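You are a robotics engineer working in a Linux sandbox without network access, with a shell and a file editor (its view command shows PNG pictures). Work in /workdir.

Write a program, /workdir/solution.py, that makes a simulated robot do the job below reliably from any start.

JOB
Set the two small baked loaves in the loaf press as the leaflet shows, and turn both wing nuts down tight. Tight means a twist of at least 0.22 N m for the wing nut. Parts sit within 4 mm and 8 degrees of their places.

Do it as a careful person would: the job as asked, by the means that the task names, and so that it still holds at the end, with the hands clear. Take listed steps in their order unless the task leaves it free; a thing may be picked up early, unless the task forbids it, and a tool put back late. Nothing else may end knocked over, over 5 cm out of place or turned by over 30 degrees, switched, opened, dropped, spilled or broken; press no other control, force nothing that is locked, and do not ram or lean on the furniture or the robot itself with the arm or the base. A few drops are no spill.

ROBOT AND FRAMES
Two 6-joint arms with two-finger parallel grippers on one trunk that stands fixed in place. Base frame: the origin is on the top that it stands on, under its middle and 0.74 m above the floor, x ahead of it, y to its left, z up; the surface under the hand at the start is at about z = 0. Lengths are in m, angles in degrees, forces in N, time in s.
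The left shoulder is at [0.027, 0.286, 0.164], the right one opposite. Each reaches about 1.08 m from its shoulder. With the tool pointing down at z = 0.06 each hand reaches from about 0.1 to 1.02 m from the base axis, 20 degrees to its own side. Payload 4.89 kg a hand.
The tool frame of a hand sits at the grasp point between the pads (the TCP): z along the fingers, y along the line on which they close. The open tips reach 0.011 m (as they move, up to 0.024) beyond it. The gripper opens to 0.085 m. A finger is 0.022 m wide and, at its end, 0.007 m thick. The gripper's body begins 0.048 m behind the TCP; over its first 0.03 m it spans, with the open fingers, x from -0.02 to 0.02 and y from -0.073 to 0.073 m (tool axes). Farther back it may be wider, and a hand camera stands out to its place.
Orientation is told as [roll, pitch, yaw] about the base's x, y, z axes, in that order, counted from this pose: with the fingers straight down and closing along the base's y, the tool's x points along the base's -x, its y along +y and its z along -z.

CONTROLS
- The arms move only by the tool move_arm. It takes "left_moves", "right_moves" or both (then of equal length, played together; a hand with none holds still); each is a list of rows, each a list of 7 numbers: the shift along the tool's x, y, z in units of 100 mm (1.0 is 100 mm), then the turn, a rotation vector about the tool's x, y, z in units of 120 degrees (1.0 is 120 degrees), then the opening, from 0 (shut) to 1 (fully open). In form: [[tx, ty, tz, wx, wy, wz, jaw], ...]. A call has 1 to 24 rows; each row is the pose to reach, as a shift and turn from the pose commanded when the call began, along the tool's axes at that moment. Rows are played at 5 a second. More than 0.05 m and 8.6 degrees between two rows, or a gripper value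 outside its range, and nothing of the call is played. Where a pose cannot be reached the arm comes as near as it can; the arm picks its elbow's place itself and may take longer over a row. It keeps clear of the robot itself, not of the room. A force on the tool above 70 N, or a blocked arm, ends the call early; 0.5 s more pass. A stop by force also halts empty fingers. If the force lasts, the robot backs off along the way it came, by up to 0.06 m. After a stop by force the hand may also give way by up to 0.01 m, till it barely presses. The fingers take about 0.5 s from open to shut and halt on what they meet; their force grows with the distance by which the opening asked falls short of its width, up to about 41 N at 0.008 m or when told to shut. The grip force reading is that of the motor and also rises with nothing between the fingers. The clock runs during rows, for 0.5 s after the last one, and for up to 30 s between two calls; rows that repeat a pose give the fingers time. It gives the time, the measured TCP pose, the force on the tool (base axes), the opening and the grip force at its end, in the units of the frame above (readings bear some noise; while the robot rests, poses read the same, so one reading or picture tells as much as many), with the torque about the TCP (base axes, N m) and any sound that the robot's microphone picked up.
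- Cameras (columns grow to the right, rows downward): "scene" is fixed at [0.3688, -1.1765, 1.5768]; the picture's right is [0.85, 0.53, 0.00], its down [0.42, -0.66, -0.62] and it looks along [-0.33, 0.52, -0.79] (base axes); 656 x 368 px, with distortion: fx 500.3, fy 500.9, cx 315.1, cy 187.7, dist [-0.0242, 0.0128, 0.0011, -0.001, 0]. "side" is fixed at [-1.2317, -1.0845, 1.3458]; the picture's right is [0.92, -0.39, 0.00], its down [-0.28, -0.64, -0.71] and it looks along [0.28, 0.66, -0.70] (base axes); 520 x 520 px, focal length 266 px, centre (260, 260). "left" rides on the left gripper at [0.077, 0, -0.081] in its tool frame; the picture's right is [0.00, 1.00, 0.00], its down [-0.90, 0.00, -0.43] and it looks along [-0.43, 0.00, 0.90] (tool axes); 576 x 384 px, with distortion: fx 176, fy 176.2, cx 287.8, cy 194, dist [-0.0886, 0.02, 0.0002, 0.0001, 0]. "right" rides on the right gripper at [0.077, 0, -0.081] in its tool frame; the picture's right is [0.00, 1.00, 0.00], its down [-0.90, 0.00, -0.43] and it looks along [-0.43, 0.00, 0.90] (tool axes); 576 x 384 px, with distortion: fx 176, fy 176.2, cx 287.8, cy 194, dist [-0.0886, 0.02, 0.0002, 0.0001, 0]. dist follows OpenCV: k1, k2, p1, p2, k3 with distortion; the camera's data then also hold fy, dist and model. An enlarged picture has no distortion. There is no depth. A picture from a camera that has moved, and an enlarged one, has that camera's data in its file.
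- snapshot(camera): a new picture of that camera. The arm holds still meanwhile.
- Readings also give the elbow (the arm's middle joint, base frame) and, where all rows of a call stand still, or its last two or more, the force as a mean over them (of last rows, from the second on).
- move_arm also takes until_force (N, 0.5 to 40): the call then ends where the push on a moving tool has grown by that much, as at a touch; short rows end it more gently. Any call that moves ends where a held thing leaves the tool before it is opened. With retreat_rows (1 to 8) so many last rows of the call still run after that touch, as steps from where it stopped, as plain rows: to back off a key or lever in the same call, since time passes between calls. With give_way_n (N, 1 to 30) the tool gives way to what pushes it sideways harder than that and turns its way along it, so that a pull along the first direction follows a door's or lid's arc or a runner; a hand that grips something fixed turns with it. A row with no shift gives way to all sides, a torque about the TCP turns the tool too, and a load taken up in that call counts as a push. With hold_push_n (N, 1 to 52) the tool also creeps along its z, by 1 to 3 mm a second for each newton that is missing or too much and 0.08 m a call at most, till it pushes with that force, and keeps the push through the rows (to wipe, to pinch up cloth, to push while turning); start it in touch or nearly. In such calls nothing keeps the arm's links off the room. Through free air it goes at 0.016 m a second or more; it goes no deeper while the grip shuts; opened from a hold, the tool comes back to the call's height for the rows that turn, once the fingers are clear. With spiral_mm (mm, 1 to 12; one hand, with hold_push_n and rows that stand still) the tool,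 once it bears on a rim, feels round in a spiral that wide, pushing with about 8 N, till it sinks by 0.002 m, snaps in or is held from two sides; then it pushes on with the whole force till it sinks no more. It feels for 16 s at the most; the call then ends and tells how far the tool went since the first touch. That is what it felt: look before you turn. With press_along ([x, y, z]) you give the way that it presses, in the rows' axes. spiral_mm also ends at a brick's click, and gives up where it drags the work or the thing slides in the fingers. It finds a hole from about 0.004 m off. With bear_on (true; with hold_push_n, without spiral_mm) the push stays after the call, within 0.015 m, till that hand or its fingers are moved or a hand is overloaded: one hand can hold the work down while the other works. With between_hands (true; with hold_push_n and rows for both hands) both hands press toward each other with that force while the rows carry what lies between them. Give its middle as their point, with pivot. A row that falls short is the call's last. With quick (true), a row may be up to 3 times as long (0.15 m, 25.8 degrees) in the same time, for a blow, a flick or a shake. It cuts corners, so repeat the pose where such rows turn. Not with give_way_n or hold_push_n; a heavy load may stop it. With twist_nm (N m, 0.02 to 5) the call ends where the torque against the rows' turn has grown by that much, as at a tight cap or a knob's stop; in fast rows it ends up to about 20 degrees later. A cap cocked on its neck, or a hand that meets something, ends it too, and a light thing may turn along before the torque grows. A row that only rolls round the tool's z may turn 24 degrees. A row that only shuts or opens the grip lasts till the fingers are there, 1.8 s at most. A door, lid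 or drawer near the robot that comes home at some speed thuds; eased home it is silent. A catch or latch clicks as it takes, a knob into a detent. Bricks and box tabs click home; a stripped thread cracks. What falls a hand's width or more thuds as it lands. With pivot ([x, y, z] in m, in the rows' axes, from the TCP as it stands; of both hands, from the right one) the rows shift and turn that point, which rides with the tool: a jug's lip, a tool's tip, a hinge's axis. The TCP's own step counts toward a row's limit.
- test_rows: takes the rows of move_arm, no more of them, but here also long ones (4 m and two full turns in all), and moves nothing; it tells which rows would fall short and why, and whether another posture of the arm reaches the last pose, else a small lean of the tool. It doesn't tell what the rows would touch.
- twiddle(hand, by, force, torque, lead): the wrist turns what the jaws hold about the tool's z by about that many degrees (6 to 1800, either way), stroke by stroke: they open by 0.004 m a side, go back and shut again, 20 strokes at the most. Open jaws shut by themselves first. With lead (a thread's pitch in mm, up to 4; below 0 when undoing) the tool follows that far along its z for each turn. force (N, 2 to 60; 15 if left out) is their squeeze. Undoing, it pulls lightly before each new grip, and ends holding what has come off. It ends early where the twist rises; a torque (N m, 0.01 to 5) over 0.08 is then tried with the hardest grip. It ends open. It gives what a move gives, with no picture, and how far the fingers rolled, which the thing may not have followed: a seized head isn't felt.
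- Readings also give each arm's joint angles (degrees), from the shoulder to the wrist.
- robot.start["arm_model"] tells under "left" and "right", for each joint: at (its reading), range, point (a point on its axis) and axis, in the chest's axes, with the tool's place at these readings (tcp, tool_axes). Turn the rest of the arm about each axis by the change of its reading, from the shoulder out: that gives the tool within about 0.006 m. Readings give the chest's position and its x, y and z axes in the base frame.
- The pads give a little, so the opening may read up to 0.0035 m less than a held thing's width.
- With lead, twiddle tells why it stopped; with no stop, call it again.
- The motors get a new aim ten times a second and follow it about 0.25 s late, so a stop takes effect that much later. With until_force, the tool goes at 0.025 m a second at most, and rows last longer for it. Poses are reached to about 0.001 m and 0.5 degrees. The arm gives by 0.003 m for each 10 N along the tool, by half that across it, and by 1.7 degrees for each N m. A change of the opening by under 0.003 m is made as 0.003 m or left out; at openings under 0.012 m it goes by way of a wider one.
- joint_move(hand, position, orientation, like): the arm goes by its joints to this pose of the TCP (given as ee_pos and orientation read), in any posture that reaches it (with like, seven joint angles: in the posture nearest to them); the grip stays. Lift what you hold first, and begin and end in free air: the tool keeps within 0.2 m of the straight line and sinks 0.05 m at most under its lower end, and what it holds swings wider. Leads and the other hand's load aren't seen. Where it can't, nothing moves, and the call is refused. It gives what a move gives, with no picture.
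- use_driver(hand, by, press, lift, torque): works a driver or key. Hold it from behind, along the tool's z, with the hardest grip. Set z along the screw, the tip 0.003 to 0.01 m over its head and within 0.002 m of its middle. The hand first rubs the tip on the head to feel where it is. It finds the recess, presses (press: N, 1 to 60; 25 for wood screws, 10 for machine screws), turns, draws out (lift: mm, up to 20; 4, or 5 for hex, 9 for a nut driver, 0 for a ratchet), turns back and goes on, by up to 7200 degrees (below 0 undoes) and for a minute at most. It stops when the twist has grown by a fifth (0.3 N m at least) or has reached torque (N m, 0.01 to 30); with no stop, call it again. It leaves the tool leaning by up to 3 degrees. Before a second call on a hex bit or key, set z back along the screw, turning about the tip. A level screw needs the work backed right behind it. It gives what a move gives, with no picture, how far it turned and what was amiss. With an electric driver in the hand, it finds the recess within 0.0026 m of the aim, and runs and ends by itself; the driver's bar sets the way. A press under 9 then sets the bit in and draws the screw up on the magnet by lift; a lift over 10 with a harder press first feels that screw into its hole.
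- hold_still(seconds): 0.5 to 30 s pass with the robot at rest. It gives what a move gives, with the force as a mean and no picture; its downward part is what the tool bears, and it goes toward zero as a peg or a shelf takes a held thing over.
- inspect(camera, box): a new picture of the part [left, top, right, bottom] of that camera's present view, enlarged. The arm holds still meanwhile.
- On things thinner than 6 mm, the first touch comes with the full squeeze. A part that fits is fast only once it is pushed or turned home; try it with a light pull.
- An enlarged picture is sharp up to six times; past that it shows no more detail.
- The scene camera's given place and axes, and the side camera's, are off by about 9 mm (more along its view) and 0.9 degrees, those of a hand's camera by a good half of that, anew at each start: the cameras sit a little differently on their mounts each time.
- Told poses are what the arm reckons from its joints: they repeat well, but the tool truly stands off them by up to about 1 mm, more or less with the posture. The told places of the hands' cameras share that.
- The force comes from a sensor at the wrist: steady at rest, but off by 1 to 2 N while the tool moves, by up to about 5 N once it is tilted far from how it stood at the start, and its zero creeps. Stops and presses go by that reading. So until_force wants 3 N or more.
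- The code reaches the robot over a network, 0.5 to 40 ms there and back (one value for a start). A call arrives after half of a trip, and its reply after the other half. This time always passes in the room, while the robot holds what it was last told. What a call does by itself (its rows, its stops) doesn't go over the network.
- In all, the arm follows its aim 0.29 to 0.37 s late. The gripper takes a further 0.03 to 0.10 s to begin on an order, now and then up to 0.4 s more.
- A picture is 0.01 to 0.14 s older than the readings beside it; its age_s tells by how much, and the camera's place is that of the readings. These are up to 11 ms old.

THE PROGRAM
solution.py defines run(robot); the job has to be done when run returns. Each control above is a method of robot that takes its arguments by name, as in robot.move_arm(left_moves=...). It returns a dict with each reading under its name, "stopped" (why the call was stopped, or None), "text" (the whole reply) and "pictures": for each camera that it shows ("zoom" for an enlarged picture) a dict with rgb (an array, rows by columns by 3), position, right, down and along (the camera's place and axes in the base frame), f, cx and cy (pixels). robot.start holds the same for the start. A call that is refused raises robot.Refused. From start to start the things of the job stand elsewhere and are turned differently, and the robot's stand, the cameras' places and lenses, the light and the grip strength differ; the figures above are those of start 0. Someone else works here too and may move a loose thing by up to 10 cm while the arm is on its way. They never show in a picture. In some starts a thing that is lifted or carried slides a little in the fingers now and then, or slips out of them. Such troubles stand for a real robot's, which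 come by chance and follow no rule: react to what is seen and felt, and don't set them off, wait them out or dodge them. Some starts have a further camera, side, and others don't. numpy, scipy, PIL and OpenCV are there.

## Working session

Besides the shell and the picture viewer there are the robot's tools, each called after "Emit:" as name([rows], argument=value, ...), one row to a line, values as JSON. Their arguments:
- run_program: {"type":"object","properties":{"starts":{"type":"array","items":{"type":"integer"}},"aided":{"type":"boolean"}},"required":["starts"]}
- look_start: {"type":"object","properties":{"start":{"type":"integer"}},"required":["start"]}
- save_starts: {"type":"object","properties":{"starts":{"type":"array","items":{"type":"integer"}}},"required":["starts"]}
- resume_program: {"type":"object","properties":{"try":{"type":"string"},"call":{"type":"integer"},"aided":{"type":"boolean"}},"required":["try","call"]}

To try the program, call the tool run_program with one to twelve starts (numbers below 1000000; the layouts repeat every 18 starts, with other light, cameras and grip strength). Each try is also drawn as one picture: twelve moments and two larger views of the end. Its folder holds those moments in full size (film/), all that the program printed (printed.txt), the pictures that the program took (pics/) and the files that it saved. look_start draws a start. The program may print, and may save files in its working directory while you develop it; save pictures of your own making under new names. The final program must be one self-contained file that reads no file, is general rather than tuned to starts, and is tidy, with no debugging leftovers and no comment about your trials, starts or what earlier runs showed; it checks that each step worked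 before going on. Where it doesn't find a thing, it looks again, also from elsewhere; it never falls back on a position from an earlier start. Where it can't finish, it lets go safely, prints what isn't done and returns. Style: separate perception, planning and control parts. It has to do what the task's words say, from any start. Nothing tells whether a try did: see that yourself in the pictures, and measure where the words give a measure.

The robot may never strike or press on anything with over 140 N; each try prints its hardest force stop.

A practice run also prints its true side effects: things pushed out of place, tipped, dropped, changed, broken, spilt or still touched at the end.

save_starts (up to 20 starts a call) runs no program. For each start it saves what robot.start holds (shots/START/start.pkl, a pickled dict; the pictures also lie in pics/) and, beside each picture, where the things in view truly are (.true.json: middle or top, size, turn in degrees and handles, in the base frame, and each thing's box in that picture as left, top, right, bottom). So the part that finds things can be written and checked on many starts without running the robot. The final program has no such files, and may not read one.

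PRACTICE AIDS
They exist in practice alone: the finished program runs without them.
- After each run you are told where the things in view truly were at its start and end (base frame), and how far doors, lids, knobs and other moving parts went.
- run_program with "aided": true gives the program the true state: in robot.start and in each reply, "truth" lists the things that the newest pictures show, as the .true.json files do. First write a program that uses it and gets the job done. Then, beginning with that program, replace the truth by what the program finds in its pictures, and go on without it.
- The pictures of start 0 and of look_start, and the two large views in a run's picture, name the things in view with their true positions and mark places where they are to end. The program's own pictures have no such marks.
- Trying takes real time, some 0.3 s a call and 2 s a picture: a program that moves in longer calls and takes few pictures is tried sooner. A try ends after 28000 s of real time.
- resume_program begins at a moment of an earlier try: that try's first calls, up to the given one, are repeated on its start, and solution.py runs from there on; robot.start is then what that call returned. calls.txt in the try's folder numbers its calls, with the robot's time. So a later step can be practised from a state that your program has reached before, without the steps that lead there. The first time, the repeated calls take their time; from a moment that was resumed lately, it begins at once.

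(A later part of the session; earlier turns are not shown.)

```bash
cd /workdir && cat src/e_finder.py
```

```text
# ======================================================================================
# Perception: finding the board and the parts
# ======================================================================================

def square(point, reach):
    """The region (x from, x to, y from, y to) round a point."""
    return point[0] - reach, point[0] + reach, point[1] - reach, point[1] + reach


class Plan:
    """A level grid over a region, on which views can be laid together."""

    def __init__(self, region, step):
        self.step = step
        self.x, self.y = np.meshgrid(np.arange(*region[:2], step), np.arange(*region[2:], step))

    def points(self, z):
        return np.stack([self.x, self.y, z + 0 * self.x], -1)

    def cells(self, points):
        """The rows and the columns of points."""
        steps = np.rint((points[..., :2] - [self.x[0, 0], self.y[0, 0]]) / self.step).astype(int)
        return steps[..., 1], steps[..., 0]

    def material(self, views, name, z, besides=()):
        """The mean likelihood of a material at a height, leaving out the pixels of some known parts."""
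        total, count = np.zeros(self.x.shape, np.float32), np.zeros(self.x.shape, np.float32)
        for view in views:
            pixels = view.project(self.points(z))[0]
            known = np.zeros_like(view.filled, np.uint8)
            for thing in besides:
                known |= view.silhouette(thing.kind.shape, thing.pose)
            free = view.open_pixels() & (cv2.dilate(known, np.ones((5, 5))) == 0)
            shown = sample(free.astype(np.uint8), pixels) > 0
            total += shown * sample(view.material(name), pixels)
            count += shown
        return total / np.maximum(count, 1)

    def roundness(self, views, z, diameters):
        """How well the edges that the views show at a height follow circles round each cell."""
        total, count = np.zeros(self.x.shape, complex), np.zeros(self.x.shape)
        for view in views:
            pixels = view.project(self.points(z))[0]
            shown = sample(view.open_pixels().astype(np.uint8), pixels)
            levels = np.log(sample(view.blurred(0.8), pixels))
            slopes = cv2.Sobel(levels, -1, 1, 0) + 1j * cv2.Sobel(levels, -1, 0, 1)
            total += shown * (slopes ** 2).sum(2) / ((np.abs(slopes) ** 2).sum(2) + 0.15)
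            count += shown
        half = int(max(diameters) * MM / 2 / self.step) + 2
        spokes = self.step * np.add.outer(1j * np.arange(-half, half + 1), np.arange(-half, half + 1))
        rims = [np.clip(1 - np.abs(np.abs(spokes) - diameter * MM / 2) / self.step, 0, 1) for diameter in diameters]
        circles = [rim / rim.sum() * np.exp(-2j * np.angle(spokes)) for rim in rims]
        return np.min([signal.fftconvolve(total / np.maximum(count, 1), circle, "same").real for circle in circles], 0)

    def stencil(self, shape, T, band):
        """A filter that takes the mean over a shape's footprint, less the mean over a band round it."""
        half = int((np.abs(transform(T, shape.corners)[:, :2]).max() + band) / self.step) + 2
        inside = np.zeros((2 * half + 1, 2 * half + 1), np.uint8)
        for piece in shape.pieces:
            outline = np.rint(8 * (transform(T, piece)[:, :2] / self.step + half)).astype(np.int32)
            cv2.fillConvexPoly(inside, cv2.convexHull(outline), 1, shift=3)
        around = band_round(inside, band / self.step)
        return (inside / inside.sum() - around / around.sum()).astype(np.float32)


def band_round(mask, width):
    gaps = cv2.distanceTransform(1 - mask, cv2.DIST_L2, 3)
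    return (gaps > 0) & (gaps <= max(width, 1.5))


def lone_peaks(image, reach):
    """How far each peak of an image stands out from whatever runs on for a reach to two opposite sides."""
    ways = ring(2 * reach / MM, 0, sides=24)[:12, :2].round()
    stripes = np.max([np.minimum(*(ndimage.shift(image, side * way, order=0) for side in (-1, 1))) for way in ways], 0)
    return (image - stripes.clip(0)) * (image == ndimage.maximum_filter(image, 7))


def glare(views):
    """The share of the pixels that are burnt out to white."""
    return np.mean([(view.rgb.min(2)[view.filled] > 240).mean() for view in views])


def board_hue(views):
    """The hue of the green board as one camera shows it."""
    hues = np.vstack([view.hues()[view.filled][::23] for view in views])
    green = np.array(PLAIN_GREEN)
    for reach in (0.22, 0.15, 0.1, 0.1):
        near = np.linalg.norm(hues - green, axis=1) < reach
        if near.any():
            green = np.median(hues[near], 0)
    return green


def find_board(views, region):
    """The pose of the green board, with its y pointing away from the robot, or None."""
    plan = Plan(region, 3 * MM)
    height = 2 * BOARD_SOLID.half[2]
    green = ndimage.binary_opening(plan.material(views, "green", height) > 0.6, iterations=3)
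    if green.sum() * plan.step ** 2 < BOARD_SOLID.half[0] * BOARD_SOLID.half[1]:
        return None
    corners = cv2.boxPoints(cv2.minAreaRect(np.c_[plan.x[green], plan.y[green]].astype(np.float32))).astype(float)
    length = max(corners[1] - corners[0], corners[2] - corners[1], key=np.linalg.norm)
    guess = shift(*corners.mean(0)) @ turn(EZ, heading(length * -np.sign(length[1])))
    return fit_shape(BOARD_SHAPE, guess, views, 14 * MM, belief([0.02, 0.02, 1e-6], [1e-4, 1e-4, 3]), 0.8 * MM).pose


def find_leaflet(views, board):
    """The pose of the leaflet that stands behind the board."""
    hold = belief([0.03, 0.03, 1e-6], [1e-4, 1e-4, 3])
    fits = [fit_shape(LEAFLET_SHAPE, board @ shift(x=along) @ LEAFLET_BEHIND_BOARD, views, 16 * MM, hold, 1 * MM)
            for along in (0, -0.025, 0.025)]
    return max(fits, key=lambda fit: fit.score).pose


class Ground:
    """The table top and solids on it, on which parts come to rest."""
    TIPPINGS = [np.array([np.eye(3)] + [turn(axis, step)[:3, :3] for axis in ring(2000, 0, sides=24)])
                for step in (8, 8, 8, 8, 4, 2, 1)]

    def __init__(self, solids):
        self.solids = solids

    def heights(self, points):
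        """The height of the topmost surface at the place of each point."""
        heights = np.zeros(points.shape[:-1])
        for solid in self.solids:
            near = ((points[..., :2] > solid.low[:2]) & (points[..., :2] < solid.high[:2])).all(-1)
            if near.any():
                heights[near] = np.maximum(heights[near], solid.tops(points[near]))
        return heights

    def gap(self, kind, T):
        """How far a part stays from all that could carry it; below zero where it is sunk into something."""
        points = transform(T, kind.surface)
        low, high = points.min(0) - 0.02, points.max(0) + 0.02
        near = [solid for solid in self.solids if (solid.low < high).all() and (solid.high > low).all()]
        return min([points[:, 2].min()] + [solid.distances(points).min() for solid in near])

    def level(self, kind, T):
        """The pose of a part that is set down, without tipping, on what is under its middle."""
        return moved(T, EZ * (self.heights(transform(T, [kind.middle]))[0] - transform(T, kind.skin)[:, 2].min()))

    def resting(self, kind, T):
        """The poses in which a part may come to rest at a place: level, and tipped over whatever is uneven there."""
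        poses, centre = [self.level(kind, T)], transform(T, kind.centre)
        plan = Plan(square(centre, 1.5 * kind.radius + 0.02), max(1.5 * MM, kind.radius / 60))
        relief, points = ndimage.maximum_filter(self.heights(plan.points(0)), 2), transform(T, kind.surface)
        if np.ptp(relief[plan.cells(points + 5 * MM * unit(points - centre))]) < MM:
            return poses
        for pivot in centre + np.vstack([0 * EZ, ring(min(kind.radius / 3 / MM, 16), 0, sides=6)]):
            R = np.eye(3)
            for tippings in self.TIPPINGS:
                tipped = pivot * [1, 1, 0] + (points - pivot) @ (tippings @ R).swapaxes(1, 2)
                lifts = (relief[plan.cells(tipped)] - tipped[..., 2]).max(1)
                R = tippings[(lifts + 1e-6 * np.sign(np.arange(len(lifts)))).argmin()] @ R
            settled = pose(R, (*pivot[:2], lifts.min())) @ shift(*-pivot) @ T
            if all(turn_between(settled, known) > 5 or distance(settled, known) > 4 * MM for known in poses):
                poses.append(settled)
        return poses


def find_bar(views, board, region):
    """Roughly the pose of the bar, by the streak of wood that it makes on the board; or None."""
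    plan, height = Plan(region, 3 * MM), 2 * BOARD_SOLID.half[2]
    on_board = ndimage.binary_erosion(Ground([BOARD_SOLID.at(board)]).heights(plan.points(0)), iterations=6)
    wood = on_board * sum(plan.material(views, name, height + 0.01) for name in ("wood", "crust"))
    guesses = [shift(z=height) @ turn(EZ, yaw) for yaw in np.arange(0, 180, BAR.yaw_step)]
    responses = np.array([cv2.filter2D(wood, -1, plan.stencil(BAR.shape, T, 8 * MM)) for T in guesses])
    best, *peak = np.unravel_index(responses.argmax(), responses.shape)
    return moved(guesses[best], plan.points(0)[tuple(peak)]) if responses.max() > 0.3 else None


def colour_contrast(kind, T, views):
    """How much more of the part's material its silhouette holds than a band round it."""
    contrasts, weights = [], []
    for view in views:
        pixels, depth = view.project(transform(T, kind.shape.corners))
        band = 4 * MM * view.f / depth.mean()
        low, high = (np.clip(end, 0, view.size).astype(int) for end in (pixels.min(0) - band, pixels.max(0) + band + 2))
        if (high - low).min() > 4:
            window = np.s_[low[1]:high[1], low[0]:high[0]]
            inside, shown = view.silhouette(kind.shape, T, low, high - low), view.open_pixels()[window]
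            likely = view.material(kind.tint)[window]
            within, around = likely[shown & (inside > 0)], likely[shown & band_round(inside, band)]
            if len(around) > 20 and len(within) > 0.3 * inside.sum() > 0:
                contrasts.append(within.mean() - around.mean())
                weights.append(len(within) * (depth.mean() / view.f) ** 2)  # the area in sight
    return float(np.average(contrasts, weights=weights)) if contrasts else 0.0


def top_likeness(kind, T, view):
    """How well the colours on top of an upright part, a little inside its outline, suit its material."""
    body = kind.shape.pieces[0]
    outline = body[ConvexHull(body[:, :2]).vertices, :2]
    band = 0.75 * np.linspace(outline, np.roll(outline, 1, 0), 8, endpoint=False).reshape(-1, 2)
    probes = transform(T, np.c_[band, np.full(len(band), body[:, 2].max())])
    probes = probes[view.sees(probes)]
    return float(sample(view.material(kind.material), view.project(probes)[0][None]).mean()) if len(probes) else 0.0


def resting_belief(T, level, rolls=False, spread=8 * MM):
    """What is known beforehand of a part that rests at about a pose."""
    rise, tilt = (0.15 * MM, 0.15) if level else (4 * MM, 7)
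    hold = belief([spread, spread, rise], [tilt, tilt, 20])
    if rolls and level:
        axis = T[:3, 2]
        hold[3:, 3:] = belief(1, [0.7, 15, 20], pose(np.c_[unit(np.cross(axis, EZ)), axis, EZ]))[3:, 3:]
    return hold


def hollowness(walls, T, views):
    """Above zero where the edges inside a hollow part are seen, and below zero where they ought to be but are not."""
    matches = [EdgeMatch(view, walls, T, 3 * MM) for view in views]
    support = sum((match.pull(T, 1.2 * MM)[4] - 0.25).sum() for match in matches if match.count)
    return support / (len(views) * len(walls.samples))


def judged(kind, fit, views):
    """A fit whose score also counts what is seen within its silhouette."""
    if fit.score == 0:
        return fit
    inner = 0.0 if kind.walls is None else hollowness(kind.walls, fit.pose, views)
    colour = min(1.0, colour_contrast(kind, fit.pose, views) / 0.8)
    return replace(fit, score=(0.6 * fit.score + 0.4 * colour + 0.7 * inner) * min(1.0, 0.5 + fit.seen))


class Finder:
    """Searches views of a region for the parts of one kind: first by colour and footprint, then by their edges."""
    HOPELESS_SCORE, GOOD_SCORE, SURE_SCORE = 0.3, 0.45, 0.68
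    LEAST_CONTRAST = 0.12

    def __init__(self, kind, views, region, scene):
        self.kind, self.views, self.region, self.scene = kind, views, region, scene
        self.floor, self.heap, self.world = scene.floor(), scene.heap(), Ground(scene.solids())
        self.alike = [thing for thing in scene.known() if thing.kind.material == kind.material]
        self.least_score = self.HOPELESS_SCORE if kind is BASE else self.GOOD_SCORE  # much of the base may be covered

    def find(self, count):
        """The poses of up to count parts besides the known ones, the surest first."""
        usual, unusual = ([rest for rest in self.kind.rests if rest.usual == usual] for usual in (True, False))
        piled = [rest for rest in self.kind.rests if not rest.raised]
        fits = []
        stages = ((usual, self.floor, self.alike), (unusual, self.floor, self.alike), (piled, self.heap, ()))
        for rests, ground, besides in stages:
            places = itertools.islice(self._places(rests, ground, besides), count + 4)
            while len(self._apart(fits, self.SURE_SCORE)) < count and rests and (guesses := next(places, None)):
                fits.append(self._best_fit(guesses, ground))
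        if self.kind.rings and len(self._apart(fits, self.least_score)) < count:
            last_seen = [thing.pose for thing in self.scene.of_kind(self.kind) if thing.lost and thing.pose is not None]
            fits += [self._outline_fit(guesses) for guesses in [[T] for T in last_seen] + self._ring_places(count + 3)]
        return self._apart(fits, self.least_score)[:count]

    def misses(self, thing):
        """Whether the views show the place of a known part, and the part is not there."""
        (x, y, _), views = thing.middle, self._showing(thing.middle)
        if not (views and self.region[0] < x < self.region[1] and self.region[2] < y < self.region[3]):
            return False
        fit = self.scene.fitted(thing, views, thing.pose, 4 * MM, thing.resting_belief())
        return fit.seen > 0.3 and judged(self.kind, fit, views).score < self.least_score

    def _showing(self, point):
        """The views in which nothing but other parts may hide a point."""
        for view in self.views:
            view.blockers = []
        return [view for view in self.views if view.sees(point[None])[0]]

    def _apart(self, fits, least_score):
        """The poses of the good fits, the best first, without those in the place of a known part or a better fit."""
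        middles, poses = [thing.middle for thing in self.scene.known() if thing.kind is self.kind], []
        for fit in sorted(fits, key=lambda fit: -fit.score):
            middle = transform(fit.pose, self.kind.middle)
            nearest = min((np.hypot(*(middle - taken)[:2]) for taken in middles), default=np.inf)
            if fit.score > least_score and nearest > min(0.6 * self.kind.radius, 0.03):
                middles.append(middle)
                poses.append(fit.pose)
        return poses

    def _places(self, rests, ground, besides):
        """For one place after the other, the likeliest first: the (rest, pose) guesses that suit the colours there."""
        kind = self.kind
        plan = Plan(self.region, 3 * MM if kind.radius > 0.04 else 1.5 * MM)
        relief, guesses, responses = ground.heights(plan.points(0)), [], []
        for rest in rests:
            height = np.ptp(transform(rest.tip, kind.shape.pieces[0])[:, 2])
            likely = plan.material(self.views, kind.tint, relief + rest.raised + kind.colour_level * height, besides)
            for yaw in np.arange(0, max(rest.period, 1), kind.yaw_step):
                guesses.append((rest, kind.lying(rest, yaw)))
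                responses.append(cv2.filter2D(likely, -1, plan.stencil(kind.shape, guesses[-1][1], 8 * MM)))
        responses = np.array(responses)
        peaks = lone_peaks(responses.max(0), 1.6 * kind.radius / plan.step)
        peaks *= Ground(self.scene.furniture()).heights(plan.points(0)) == 0
        while peaks.max() > self.LEAST_CONTRAST:
            peak = np.unravel_index(peaks.argmax(), peaks.shape)
            gaps = np.hypot(plan.x - plan.x[peak], plan.y - plan.y[peak])
            near = gaps < 8 * MM
            local, x, y = responses[:, near], plan.x[near], plan.y[near]
            order = np.argsort(-local.max(1))
            if kind.radius > 0.04:
                order = [k for rest in rests for k in [k for k in order if guesses[k][0] is rest][:3]]
            yield [(guesses[k][0], shift(x[local[k].argmax()], y[local[k].argmax()]) @ guesses[k][1]) for k in order]
            peaks[gaps < min(1.2 * kind.radius, 0.05)] = 0

    def _ring_places(self, count):
        """For the places where the circles of the part's hub show best on top of something: guesses of its pose."""
        kind, peaks = self.kind, []
        rests = [rest for rest in kind.rests if rest.tilt % 180 < 1 and not rest.raised]
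        tops = [(self.region[::2], self.region[1::2], 0.0)]
        tops += [(solid.low[:2], solid.high[:2], solid.high[2]) for solid in self.heap.solids]
        for (low, high, z), rest in itertools.product(tops, rests):
            low, high = np.maximum(low, self.region[::2]), np.minimum(high, self.region[1::2])
            if (low < high).all():
                level = Ground([]).level(kind, kind.lying(rest, 0))
                plan = Plan(np.c_[np.subtract(low, kind.radius), np.add(high, kind.radius)].ravel(), 0.8 * MM)
                roundness = plan.roundness(self.views, z + kind.solids[0].at(level).high[2], kind.rings)
                tips = (roundness > self.LEAST_CONTRAST) & (roundness == ndimage.maximum_filter(roundness, 9))
                peaks += [(value, shift(*point), level) for value, point in zip(roundness[tips], plan.points(z)[tips])]
        places = []
        for _, place, level in sorted(peaks, key=lambda peak: -peak[0]):
            if len(places) < count and all(distance(place @ level, guesses[0]) > 5 * MM for guesses in places):
                guesses = [place @ turn(EZ, yaw) @ level for yaw in range(0, 1 if kind.is_round else 180, 15)]
                places += filter(None, [[T for T in guesses if abs(self.world.gap(kind, T)) < 3 * MM]])
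        return places

    def _outline_fit(self, guesses):
        """The best fit from some guesses that goes by edges alone, and so has to show a little more of them."""
        fits = [self.scene.fitted(Thing(self.kind), self.views, T, 4 * MM, resting_belief(T, level))
                for T in guesses for level in (True, False)]
        fit = max(fits, key=lambda fit: fit.score)
        doubt = self._doubt(self.kind.rests[0], fit.pose)
        return replace(fit, score=0.9 * (fit.score * min(1.0, 0.5 + fit.seen) - doubt))

    def _best_fit(self, guesses, ground):
        """The best fit from the guesses at one place; a doubtful one is tried again from all round it."""
        views = self._showing(transform(ground.level(self.kind, guesses[0][1]), self.kind.middle)) or self.views
        tried = sorted(((self._rested_fit(rest, guess, ground, views), rest, guess) for rest, guess in guesses),
                       key=lambda entry: entry[0].score)
        best = tried[-1][0]
        for _, rest, guess in {id(entry[1]): entry for entry in tried}.values():
            for way in ring(16, 0, sides=6):
                if self.HOPELESS_SCORE < best.score < self.SURE_SCORE:
                    again = self._rested_fit(rest, moved(guess, way), ground, views)
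                    best = max(best, again, key=lambda fit: fit.score)
        if self.kind.walls:  # a hollow part has the same outline with its opening at the other end
            turned = best.pose @ self.kind.flip
            if hollowness(self.kind.walls, turned, views) > hollowness(self.kind.walls, best.pose, views) + 0.04:
                return replace(best, pose=turned)
        return best

    def _rested_fit(self, rest, guess, ground, views):
        fits = []
        for T in ground.resting(self.kind, guess):
            level = turn_between(T, guess) < 0.5
            hold = resting_belief(T, level, rest.rolls)
            fit = fit_shape(self.kind.shape, moved(T, EZ * rest.raised), views, 6 * MM, hold)
            if fit.score > self.HOPELESS_SCORE and not level:
                fit = fit_shape(self.kind.shape, fit.pose, views, 5 * MM, hold)
            fit = judged(self.kind, fit, views)
            fits.append(replace(fit, score=fit.score - self._doubt(rest, fit.pose)))
        return max(fits, key=lambda fit: fit.score)

    def _doubt(self, rest, T):
        """What speaks against a pose: it is rare, unsupported or refuted, or a known part has its colour there."""
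        explained = any(Ground(thing.solids()).heights(transform(T, [self.kind.middle])).any() for thing in self.alike)
        unsupported = 0.0 if rest.raised else np.clip(abs(self.world.gap(self.kind, T)) / MM - 2.5, 0, 10)
        refutations = sum(self.kind.is_alike(T, refuted)
                          for thing in self.scene.of_kind(self.kind) for refuted in thing.refuted)
        untouched = all(thing.pose is None for thing in self.scene.of_kind(self.kind))
        return (0.12 if untouched else 0.04) * (not rest.usual) + 0.04 * unsupported + 0.08 * (explained + refutations)
```

```bash
cd /workdir && cat src/b_edges.py
```

```text
# ======================================================================================
# Perception: pictures, and fitting a known shape to their edges
# ======================================================================================

PLAIN_GREEN = (-0.19, -0.29)
HUE_SPREAD = 0.05
MATERIALS = {  # the range of each material's hue, counted from the hue of the green board
    "green": ((-0.01, -0.02), (0.02, 0.02)),
    "blue": ((-0.03, 0.39), (0.08, 0.32)),
    "grey": ((0.13, 0.33), (0.28, 0.11)),
    "crust": ((0.43, 0.13), (0.64, -0.06)),
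    "wood": ((0.34, 0.04), (0.54, -0.38)),
}


class Shape:
    """A rigid thing as a union of convex solids, with sample points along its edges."""

    def __init__(self, spacing):
        self.spacing = spacing
        self.solids, self.pieces = [], []  # the face planes and the corners of each solid
        self.samples = np.zeros((0, 15))  # point, tangent, two face normals, crease, rounding, solid

    def add_edge(self, a, b, normal_1, normal_2, crease=True, rounding=0.0, solid=-1):
        count = max(1, round(np.linalg.norm(b - a) / self.spacing))
        rest = np.r_[unit(b - a), normal_1, normal_2, crease, rounding, solid]
        points = a + (b - a) * ((np.arange(count) + 0.5) / count)[:, None]
        self.samples = np.vstack([self.samples, np.c_[points, np.tile(rest, (count, 1))]])

    def add_solid(self, corners, rounding=0.0, creases=True, edges=True):
        """Adds the hull of the corners, grown by the rounding radius."""
        corners = np.asarray(corners, float)
        hull = ConvexHull(corners)
        normals = hull.equations[:, :3]
        for i, neighbours in enumerate(hull.neighbors if edges else ()):
            for j in neighbours[neighbours > i]:
                bend = angle(normals[i], normals[j])
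                if bend > 0.5:
                    a, b = corners[np.intersect1d(hull.simplices[i], hull.simplices[j])]
                    self.add_edge(a, b, normals[i], normals[j], creases and bend > 35, rounding, len(self.solids))
        self.solids.append(np.unique(np.round(hull.equations - [0, 0, 0, 0.7 * rounding], 6), axis=0))
        self.pieces.append(corners + 0.8 * rounding * np.sign(corners - corners.mean(0)))
        return self

    @property
    def corners(self):
        return np.vstack(self.pieces)

    def face_points(self, parts=8):
        """Points spread over the faces of the solids."""
        weights = np.array([(i, j, parts - i - j) for i in range(parts + 1) for j in range(parts + 1 - i)]) / parts
        return np.vstack([weights @ piece[face] for piece in self.pieces for face in ConvexHull(piece).simplices])

    def add_loop(self, points, normal):
        """Adds a closed line drawn on a face, such as the mouth of a hole."""
        for a, b in zip(points, np.roll(points, -1, 0)):
            self.add_edge(a, b, normal, normal)
        return self

    def outline(self, eye, self_hiding=True):
        """Points and tangents of the edges seen from the eye, all in the shape's frame."""
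        s = self.samples
        sight = eye - s[:, :3]
        front_1, front_2 = (s[:, 6:9] * sight).sum(1) > 0, (s[:, 9:12] * sight).sum(1) > 0
        seen = (front_1 != front_2) | (front_1 & front_2 & (s[:, 12] > 0))
        s, sight, rim = s[seen], sight[seen], (front_1 != front_2)[seen]
        outward = unit(s[:, 6:9] + s[:, 9:12])
        across = unit(np.cross(s[:, 3:6], sight))
        across *= np.sign((across * outward).sum(1))[:, None]
        points = s[:, :3] + s[:, 13:14] * np.where(rim[:, None], across, outward)
        if self_hiding and len(self.solids) > 1:
            free = ~self.hides(eye, points, own=s[:, 14])
            points, s = points[free], s[free]
        return points, s[:, 3:6]

    def hides(self, eye, points, margin=-0.2 * MM, own=None):
        """Which of the points the solids hide from the eye."""
        hidden = np.zeros(len(points), bool)
        for index, planes in enumerate(self.solids):
            outside = planes[:, :3] @ eye + planes[:, 3] - margin
            rate = (points - eye) @ planes[:, :3].T
            with np.errstate(divide="ignore", invalid="ignore"):
                crossing = -outside / rate
            enter = np.where(rate < 0, crossing, 0).max(1)
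            leave = np.where(rate >= 0, crossing, 1).min(1)
            hit = np.maximum(enter, 0) < np.minimum(leave, 1)
            hidden |= hit if own is None else hit & (own != index)
        return hidden


class View:
    """An undistorted picture from a hand camera, and what is known to block its sight."""

    def __init__(self, rgb, f, centre, tool, mount, filled=None):
        self.rgb, self.f, self.centre = rgb, f, np.array(centre)
        self.tool, self.camera = tool, tool @ mount
        self.size = np.array(rgb.shape[1::-1])
        self.filled = np.pad(np.ones(self.size[::-1] - 6, bool), 3) if filled is None else filled
        self.screens = []   # (shape, pose) of what stands in front of all else: the hand, the leaflet
        self.blockers = []  # (shape, pose) of other things that may hide a part
        self.green = np.array(PLAIN_GREEN)  # the board's hue as this camera shows it
        self._blurred, self._materials, self._open = {}, None, None

    @property
    def eye(self):
        return self.camera[:3, 3]

    def project(self, points):
        """Pixel places and depths of points of the base frame."""
        local = (np.asarray(points) - self.eye) @ self.camera[:3, :3]
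        depth = np.maximum(local[..., 2], 1e-3)
        return self.centre + self.f * local[..., :2] / depth[..., None], depth

    def covers(self, pixels):
        columns, rows = np.moveaxis(np.clip(np.rint(pixels), 0, self.size - 1).astype(int), -1, 0)
        return self.filled[rows, columns]

    def sees(self, points):
        seen = self.covers(self.project(points)[0])
        for shape, T in self.screens + self.blockers:
            back = inverse(T)
            seen[seen] = ~shape.hides(transform(back, self.eye), transform(back, points[seen]), 0.5 * MM)
        return seen

    def blurred(self, blur):
        blur = 0.8 * 1.5 ** max(0, round(np.log(max(blur, 0.1) / 0.8) / np.log(1.5)))
        if blur not in self._blurred:
            self._blurred[blur] = cv2.GaussianBlur(self.rgb.astype(np.float32), (0, 0), blur) + 15
        return self._blurred[blur]

    def hues(self):
        """Logarithms of red and blue over green, which shadows leave almost alone."""
        levels = np.log(cv2.GaussianBlur(self.rgb.astype(np.float32), (0, 0), 1.0) + 6)
        return levels[..., ::2] - levels[..., 1:2]

    def material(self, name):
        """How likely each pixel shows the material."""
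        if self._materials is None:
            hues, fits = self.hues() - self.green.astype(np.float32), {}
            for key, ends in MATERIALS.items():
                first, last = np.array(ends, np.float32)
                along = np.clip((hues - first) @ (last - first) / ((last - first) ** 2).sum(), 0, 1)
                misses = hues - first - along[..., None] * (last - first)
                fits[key] = np.exp(-(misses ** 2).sum(2) / (2 * HUE_SPREAD ** 2))
            total = sum(fits.values()) - np.minimum(fits["blue"], fits["grey"]) + 1e-4  # glare makes these look alike
            self._materials = {key: fit / total for key, fit in fits.items()}
            self._materials["yellow wood"] = self._materials["wood"] * np.clip((0.05 - hues[..., 1]) / 0.2, 0, 2)
        return self._materials[name]

    def silhouette(self, shape, T, corner=(0, 0), size=None):
        """The pixels that a shape covers, in the whole picture or in a window of it."""
        mask = np.zeros(tuple(self.size if size is None else size)[::-1], np.uint8)
        for piece in shape.pieces:
            pixels, depth = self.project(transform(T, piece))
            outline = cv2.convexHull(np.rint(8 * np.clip(pixels - corner, -1e4, 1e4)).astype(np.int32))
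            if depth.max() > 0.01:
                cv2.fillConvexPoly(mask, outline, 1, shift=3)
        return mask

    def open_pixels(self):
        """The pixels that no screen covers."""
        if self._open is None:
            self._open = self.filled & (sum(self.silhouette(shape, T) for shape, T in self.screens) == 0)
        return self._open

    def add_screen(self, shape, T):
        self.screens, self._open = self.screens + [(shape, T)], None

    def remount(self, mount):
        self.camera, self._open = self.tool @ mount, None

    def image_normals(self, points, tangents):
        pixels, depth = self.project(points)
        along = unit(self.project(points + tangents * 1e-4)[0] - pixels)
        return pixels, depth, np.stack([-along[..., 1], along[..., 0]], -1)


def stitched(views):
    """One view made of several enlargements that were taken from the same place."""
    f = np.mean([view.f for view in views])
    low = np.min([-view.centre * f / view.f for view in views], 0)
    high = np.max([(view.size - view.centre) * f / view.f for view in views], 0)
    size = tuple((high - low).astype(int).tolist())
    total, weight = np.zeros(size[::-1] + (3,), np.float32), np.zeros(size[::-1], np.float32)
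    for view in views:
        warp = np.c_[np.eye(2) * f / view.f, -low - view.centre * f / view.f]
        inner = np.pad(np.ones(view.size[::-1] - 4, np.float32), 2)
        share = cv2.warpAffine(cv2.distanceTransform(inner.astype(np.uint8), cv2.DIST_C, 3), warp, size)
        warped = cv2.warpAffine(view.rgb, warp, size, flags=cv2.INTER_CUBIC, borderMode=cv2.BORDER_REPLICATE)
        total += share[..., None] * warped
        weight += share
    rgb = (total / np.maximum(weight, 1e-6)[..., None]).astype(np.uint8)
    tool = views[0].tool
    return View(rgb, f, -low, tool, inverse(tool) @ views[0].camera, ndimage.binary_erosion(weight > 0, iterations=3))


def sample(image, pixels):
    pixels = pixels.astype(np.float32)
    return cv2.remap(image, pixels[..., 0], pixels[..., 1], cv2.INTER_LINEAR, borderMode=cv2.BORDER_REPLICATE)


class EdgeMatch:
    """For each visible edge point of a shape, the strongest picture edges across it."""
    KEPT = 4
    HALF_STRENGTH = 0.06

    def __init__(self, view, shape, T, reach):
        local, tangents = shape.outline(transform(inverse(T), view.eye))
        points = transform(T, local)
        seen = view.sees(points)
        self.view, self.local, self.possible = view, local[seen], len(local)
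        self.count = len(self.local)
        if self.count == 0:
            return
        self.pixels, depth, self.normals = view.image_normals(points[seen], tangents[seen] @ T[:3, :3].T)
        self.scale = depth / view.f
        span = max(reach / np.median(self.scale), 4.0)
        step = max(0.75, span / 16)
        offsets = np.arange(-round(span / step) - 2, round(span / step) + 3) * step
        image = view.blurred(step)
        line = self.pixels[:, None] + offsets[:, None] * self.normals[:, None]
        along = (self.normals[:, ::-1] * [1, -1])[:, None] * max(1.5, 1.5 * step)
        profile = sum(sample(image, line + k * along) for k in (-1, 0, 1)) / 3
        slope = (profile[:, 2:] - profile[:, :-2]) / profile.mean(1, keepdims=True)
        grey = slope.mean(2, keepdims=True)
        strength = np.sqrt(grey[..., 0] ** 2 + 3 * ((slope - grey) ** 2).sum(2))
        before, peak, after = strength[:, :-2], strength[:, 1:-1], strength[:, 2:]
        height = peak - 0.7 * np.percentile(strength, 35, axis=1)[:, None]
        height = np.where((peak > before) & (peak >= after), np.maximum(height, 0), 0)
        place = offsets[2:-2] + step * 0.5 * (before - after) / np.minimum(before - 2 * peak + after, -1e-9)
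        best = np.argsort(-height, 1)[:, :self.KEPT]
        height = np.take_along_axis(height, best, 1)
        self.places = np.where(height > 0, np.take_along_axis(place, best, 1), 0)
        self.weights = height ** 2 / (height ** 2 + self.HALF_STRENGTH ** 2) * np.sqrt(height / (height[:, :1] + 1e-9))

    def pull(self, T, width):
        """Per point: the gap to the likeliest edge in metres, its weight, and the way to close it."""
        points = transform(T, self.local)
        pixels, _ = self.view.project(points)
        gaps = (self.places - ((pixels - self.pixels) * self.normals).sum(1)[:, None]) * self.scale[:, None]
        width = np.maximum(width, 0.8 * self.scale)[:, None]
        likely = self.weights * np.exp(-0.5 * (gaps / width) ** 2)
        total = likely.sum(1) + 1e-12
        lean = ((pixels - self.view.centre) * self.normals).sum(1) / self.view.f
        way = np.c_[self.normals, -lean] @ self.view.camera[:3, :3].T
        return points, (likely * gaps).sum(1) / total, total / (total + 0.15), way, likely.max(1)


@dataclass
class Fit:
    pose: np.ndarray
    score: float  # share of the visible edge points that lie on a picture edge
    seen: float   # share of the edge points that are in sight


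EDGE_NOISE = 0.5 * MM
FIXED = 0.02  # the spread, in millimetres or degrees, of what a fit is to leave as it is


def belief(shift_spread, turn_spread, axes=None):
    """Weights that hold a fit near its guess; the spreads count along the given axes."""
    axes = np.eye(3) if axes is None else axes[:3, :3]
    weights = np.zeros((6, 6))
    weights[:3, :3] = axes @ np.diag(np.ones(3) / np.square(shift_spread)) @ axes.T
    weights[3:, 3:] = axes @ np.diag(np.ones(3) / np.radians(turn_spread) ** 2) @ axes.T
    return weights


def fit_shape(shape, guess, views, reach=4 * MM, hold=None, finest=0.35 * MM):
    """Refines a pose, coarse to fine, until the shape's edges lie on the pictures' edges."""
    hold = belief(0.02, 20) if hold is None else hold
    T, width = guess, reach / 2
    while True:
        matches = [EdgeMatch(view, shape, T, 2.5 * width + 0.5 * MM) for view in views]
        possible = sum(m.possible for m in matches)
        matches = [m for m in matches if m.count]
        if sum(m.count for m in matches) < 8:
            return Fit(T, 0.0, 0.0)
        for _ in range(4):
            normal, right = hold.copy(), hold @ difference(guess, T)
            for match in matches:
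                points, gaps, weights, way, _ = match.pull(T, width)
                rows = np.c_[way, np.cross(points - T[:3, 3], way)]
                weighted = rows.T * weights / max(EDGE_NOISE, 0.5 * width) ** 2
                normal += weighted @ rows
                right += weighted @ gaps
            T = nudged(T, np.linalg.solve(normal, right))
        if width <= finest:
            support = np.concatenate([m.pull(T, 1.5 * finest)[4] for m in matches])
            return Fit(T, float(support.mean()), len(support) / possible)
        width = max(finest, width * 0.55)


def calibrated_mount(told, mount, views, shape, guess, hold):
    """Adjusts a camera's mount and a landmark's pose until all views agree. Also tells how well the worst one does."""
    T = guess
    for width in MM * np.array([8, 6, 5, 3, 2, 1.2, 0.8, 0.5, 0.4, 0.4]):
        normal, support = block_diag(belief(8 * MM, 0.8), hold), []
        right = normal @ np.r_[difference(told, mount), difference(guess, T)]
        for view in views:
            view.remount(mount)
            match = EdgeMatch(view, shape, T, 2.5 * width + 0.5 * MM)
            if match.count:
                points, gaps, weights, way, found = match.pull(T, width)
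                tool_axes = view.tool[:3, :3]
                rows = np.c_[-way @ tool_axes, -np.cross(points - view.eye, way) @ tool_axes,
                             way, np.cross(points - T[:3, 3], way)]
                weighted = rows.T * weights / max(EDGE_NOISE, 0.5 * width) ** 2
                normal += weighted @ rows
                right += weighted @ gaps
                support.append(found.mean())
        step = np.linalg.solve(normal, right)
        mount, T = nudged(mount, step[:6]), nudged(T, step[6:])
    return mount, min(support, default=0.0)
```

```bash
cd /workdir && cat runs/044_start223/printed.txt; wc -l runs/044_start223/calls.txt; ls runs/044_start223/pics | wc -l; cat src/x_job.py
```

```text
Setback: a spacer is not where it was.
Setback: a bar does not go into its place.
Setback: a bar does not go into its place.
Setback: a bar is not where it was.
The loaves are in the press, and both wing nuts are tight.
1014 runs/044_start223/calls.txt
494


# ======================================================================================
# The job
# ======================================================================================

Step = collections.namedtuple("Step", "name is_done work")


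class Job:
    """Works on the first of the leaflet's steps that is not done, and sets things in order after each setback."""
    ROUNDS = 24

    def __init__(self, robot):
        start = robot.start
        chest = pose(np.array(start["chest axes"]).T, start["chest position"])
        kinematics = {hand: Kinematics(start["arm_model"][hand], chest) for hand in HANDS}
        self.arms = Arms(robot)
        feet, hands = [arm.points[0] for arm in kinematics.values()], [self.arms.pose(hand)[:3, 3] for hand in HANDS]
        self.scene = Scene(feet, hands)
        self.planner = Planner(Router(kinematics, self.scene))
        self.mover = Mover(self.arms, self.planner.router)
        self.surveyor = Surveyor(self.mover, {hand: HandCamera(self.arms, hand) for hand in HANDS}, self.scene)
        self.handler = Handler(self.mover, self.surveyor, self.planner)
        self.doubts = collections.Counter()  # how often each part has been gone for with each hand and grip
        self.steps = self._steps()

    def _steps(self):
        base, moulds, plates, sides = self.scene.base, self.scene.of_kind(MOULD), self.scene.of_kind(PLATE), (-1, 1)
        nuts = [Screwing(self.handler, nut_seat(base, side)) for side in sides]
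        return [
            Step("finding the parts", lambda: self.surveyor.calibrated, self.surveyor.survey),
            Step("setting the base level", lambda: base.placed, self._steady_base),
            self._filling("the moulds", [mould_seat(base, side) for side in sides]),
            self._filling("the loaves", [loaf_seat(mould) for mould in moulds]),
            self._filling("the pressing plates", [plate_seat(mould) for mould in moulds]),
            self._filling("the spacers", [spacer_seat(plate) for plate in plates]),
            self._filling("the bar", [bar_seat(base)]),
            self._filling("the washers", [washer_seat(base, side) for side in sides]),
            self._filling("the wing nuts", [nut.seat for nut in nuts]),
            Step("running the wing nuts down", lambda: all(nut.seated for nut in nuts),
                 lambda: next(nut for nut in nuts if not nut.seated).run_down()),
            Step("tightening the wing nuts", lambda: all(nut.tight for nut in nuts),
                 lambda: next(nut for nut in nuts if not nut.tight).tighten()),
        ]

    def _filling(self, name, seats):
        return Step(name, lambda: all(seat.thing for seat in seats),
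                    lambda: self._fill_one([seat for seat in seats if not seat.thing]))

    def undone(self):
        return [step for step in self.steps if not step.is_done()]

    def work(self):
        rounds, setbacks, shaken = collections.Counter(), collections.Counter(), False
        while self.undone():
            step = self.undone()[0]
            rounds[step.name] += 1
            if rounds[step.name] > self.ROUNDS:
                raise Unfinished("it has been tried too often")
            try:
                if shaken:
                    self._recover(look_round=setbacks[step.name] % 3 == 0)
                    shaken = False
                if not step.is_done():
                    step.work()
            except (Setback, ArithmeticError, LookupError, ValueError) as setback:
                setbacks[step.name], shaken = setbacks[step.name] + 1, True
                print(f"Setback: {setback}.")

    def _recover(self, look_round):
        self.handler.withdraw()
        if not self.surveyor.calibrated:
            self.mover.park_both()
            return
        if self.scene.base.lost:
            self.surveyor.search(self.scene.base)
        if self.mover.load:
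            self.handler.unload()
        if look_round:
            self.surveyor.refresh()

    def _cost(self, plan):
        """The cost of a transfer or a drag, raised for trying the same again and for changing hands."""
        doubts = self.doubts[plan.thing, plan.hand, id(plan.grip)]
        return plan.cost + 0.5 * doubts + 0.2 * (plan.hand != self.handler.hand)

    def _note_try(self, plan):
        self.doubts[plan.thing, plan.hand, id(plan.grip)] += 1

    def _tries(self, thing):
        return sum(count for (tried, *_), count in self.doubts.items() if tried is thing)

    def _carry_out(self, transfers):
        """Carries out the first of the transfers for which there are ways. Tells whether there was one."""
        transfer = next(filter(self.mover.rehearses, transfers), None)
        if transfer:
            self._note_try(transfer)
            if transfer.seat.hidden:
                self.handler.preview(transfer)
            self.handler.pick(transfer)
            self.handler.place(transfer.seat, transfer.grip, transfer.place)
        return transfer is not None

    def _steady_base(self):
        """Brings a base that overhangs the board onto it: at first as a whole, or else end by end."""
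        base = self.scene.base
        if base.lost:
            self.surveyor.search(base)
        tries = self._tries(base)
        if tries < 8 and not self.planner.is_steady(base.pose):
            for seat in self.planner.level_places(base)[:1]:
                self._make_room(seat.pose @ seat.variants[0])
            places = self.planner.level_places(base)
            ways = (self._drag_base, self._lift_base) if tries else (self._lift_base, self._drag_base)
            if any(way(base, places) for way in ways):
                return
        self._make_room(base.pose)
        base.placed = True

    def _lift_base(self, base, places):
        lifted = self._carry_out(itertools.islice(self.planner.lifts(base, places), Planner.CHOICES))
        if lifted:
            self.handler.refit(base)
        return lifted

    def _drag_base(self, base, places):
        for drag in itertools.islice(self.planner.drags(base, places, self._cost), 2 * Planner.CHOICES):
            self.mover.park(other(drag.hand))
            if self.mover.way(drag.hand, drag.pick.above, [drag.pick.tool, *thinned(drag.tools, 10)]):
                self._note_try(drag)
                self.handler.drag(drag)
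                return True
        return False

    def _make_room(self, place):
        """Stands aside the wing nuts that lie so close to the base's place that the filled press would hem them in."""
        slab, standing = BASE.solids[0].at(place), [rest for rest in NUT.landings if rest.tilt < 45]
        for nut in self.scene.of_kind(NUT):
            if nut.pose is None or self._tries(nut) > 3:
                continue
            if nut.lost:
                self.surveyor.search(nut)
            if nut.pose[2, 2] < 0.7 and slab.distances(nut.middle[None])[0] < 0.07:
                self._carry_out(self.planner.removals(nut, standing, [slab]))

    def _fill_one(self, seats):
        """Brings a part on towards one of the empty seats."""
        loose = [thing for thing in self.scene.of_kind(seats[0].kind) if not thing.placed]
        for thing in loose:
            if thing.lost and self._turns_up_seated(thing, seats):
                return
        if not self._carry_out(self.planner.choices([thing for thing in loose if not thing.lost], seats, self._cost)):
            for thing in loose:
                self.scene.lose(thing)
            raise Setback(f"no hand can take a {loose[0].kind.name} where it lies")

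    def _turns_up_seated(self, thing, seats):
        """Looks for a lost part, and tells whether it has surely ended in one of the seats."""
        reach = np.inf if thing in self.surveyor.missed else 0.04
        near = [seat for seat in seats if thing.pose is not None and not any(map(seat.holds, thing.refuted))
                and np.hypot(*(seat.pose[:3, 3] - thing.middle)[:2]) < reach]
        found = next((seat for seat in near if self.handler.look_into(seat, thing)), None)
        if found is None:
            self.surveyor.search(thing)
            found = next((seat for seat in seats if seat.holds(thing.pose)), None)
        if found and not found.shallow:
            found.book(thing)
        return thing.placed

    def _empty_hand(self):
        if self.mover.load:
            self.mover.load.transfer = None
            self.handler.unload()

    def clear_hands(self):
        """Puts down whatever is held, and takes both hands up out of the way."""
        withdraw = self.handler.withdraw
        for action in (withdraw, self._empty_hand, withdraw, self.mover.park_both):
            try:
                action()
            except Setback as setback:
                print(f"While clearing the hands: {setback}.")


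def run(robot):
    job = Job(robot)
    try:
        job.work()
        print("The loaves are in the press, and both wing nuts are tight.")
    except Unfinished as reason:
        print(f"Not done, because {reason}: {', '.join(step.name for step in job.undone())}.")
    finally:
        job.clear_hands()
```

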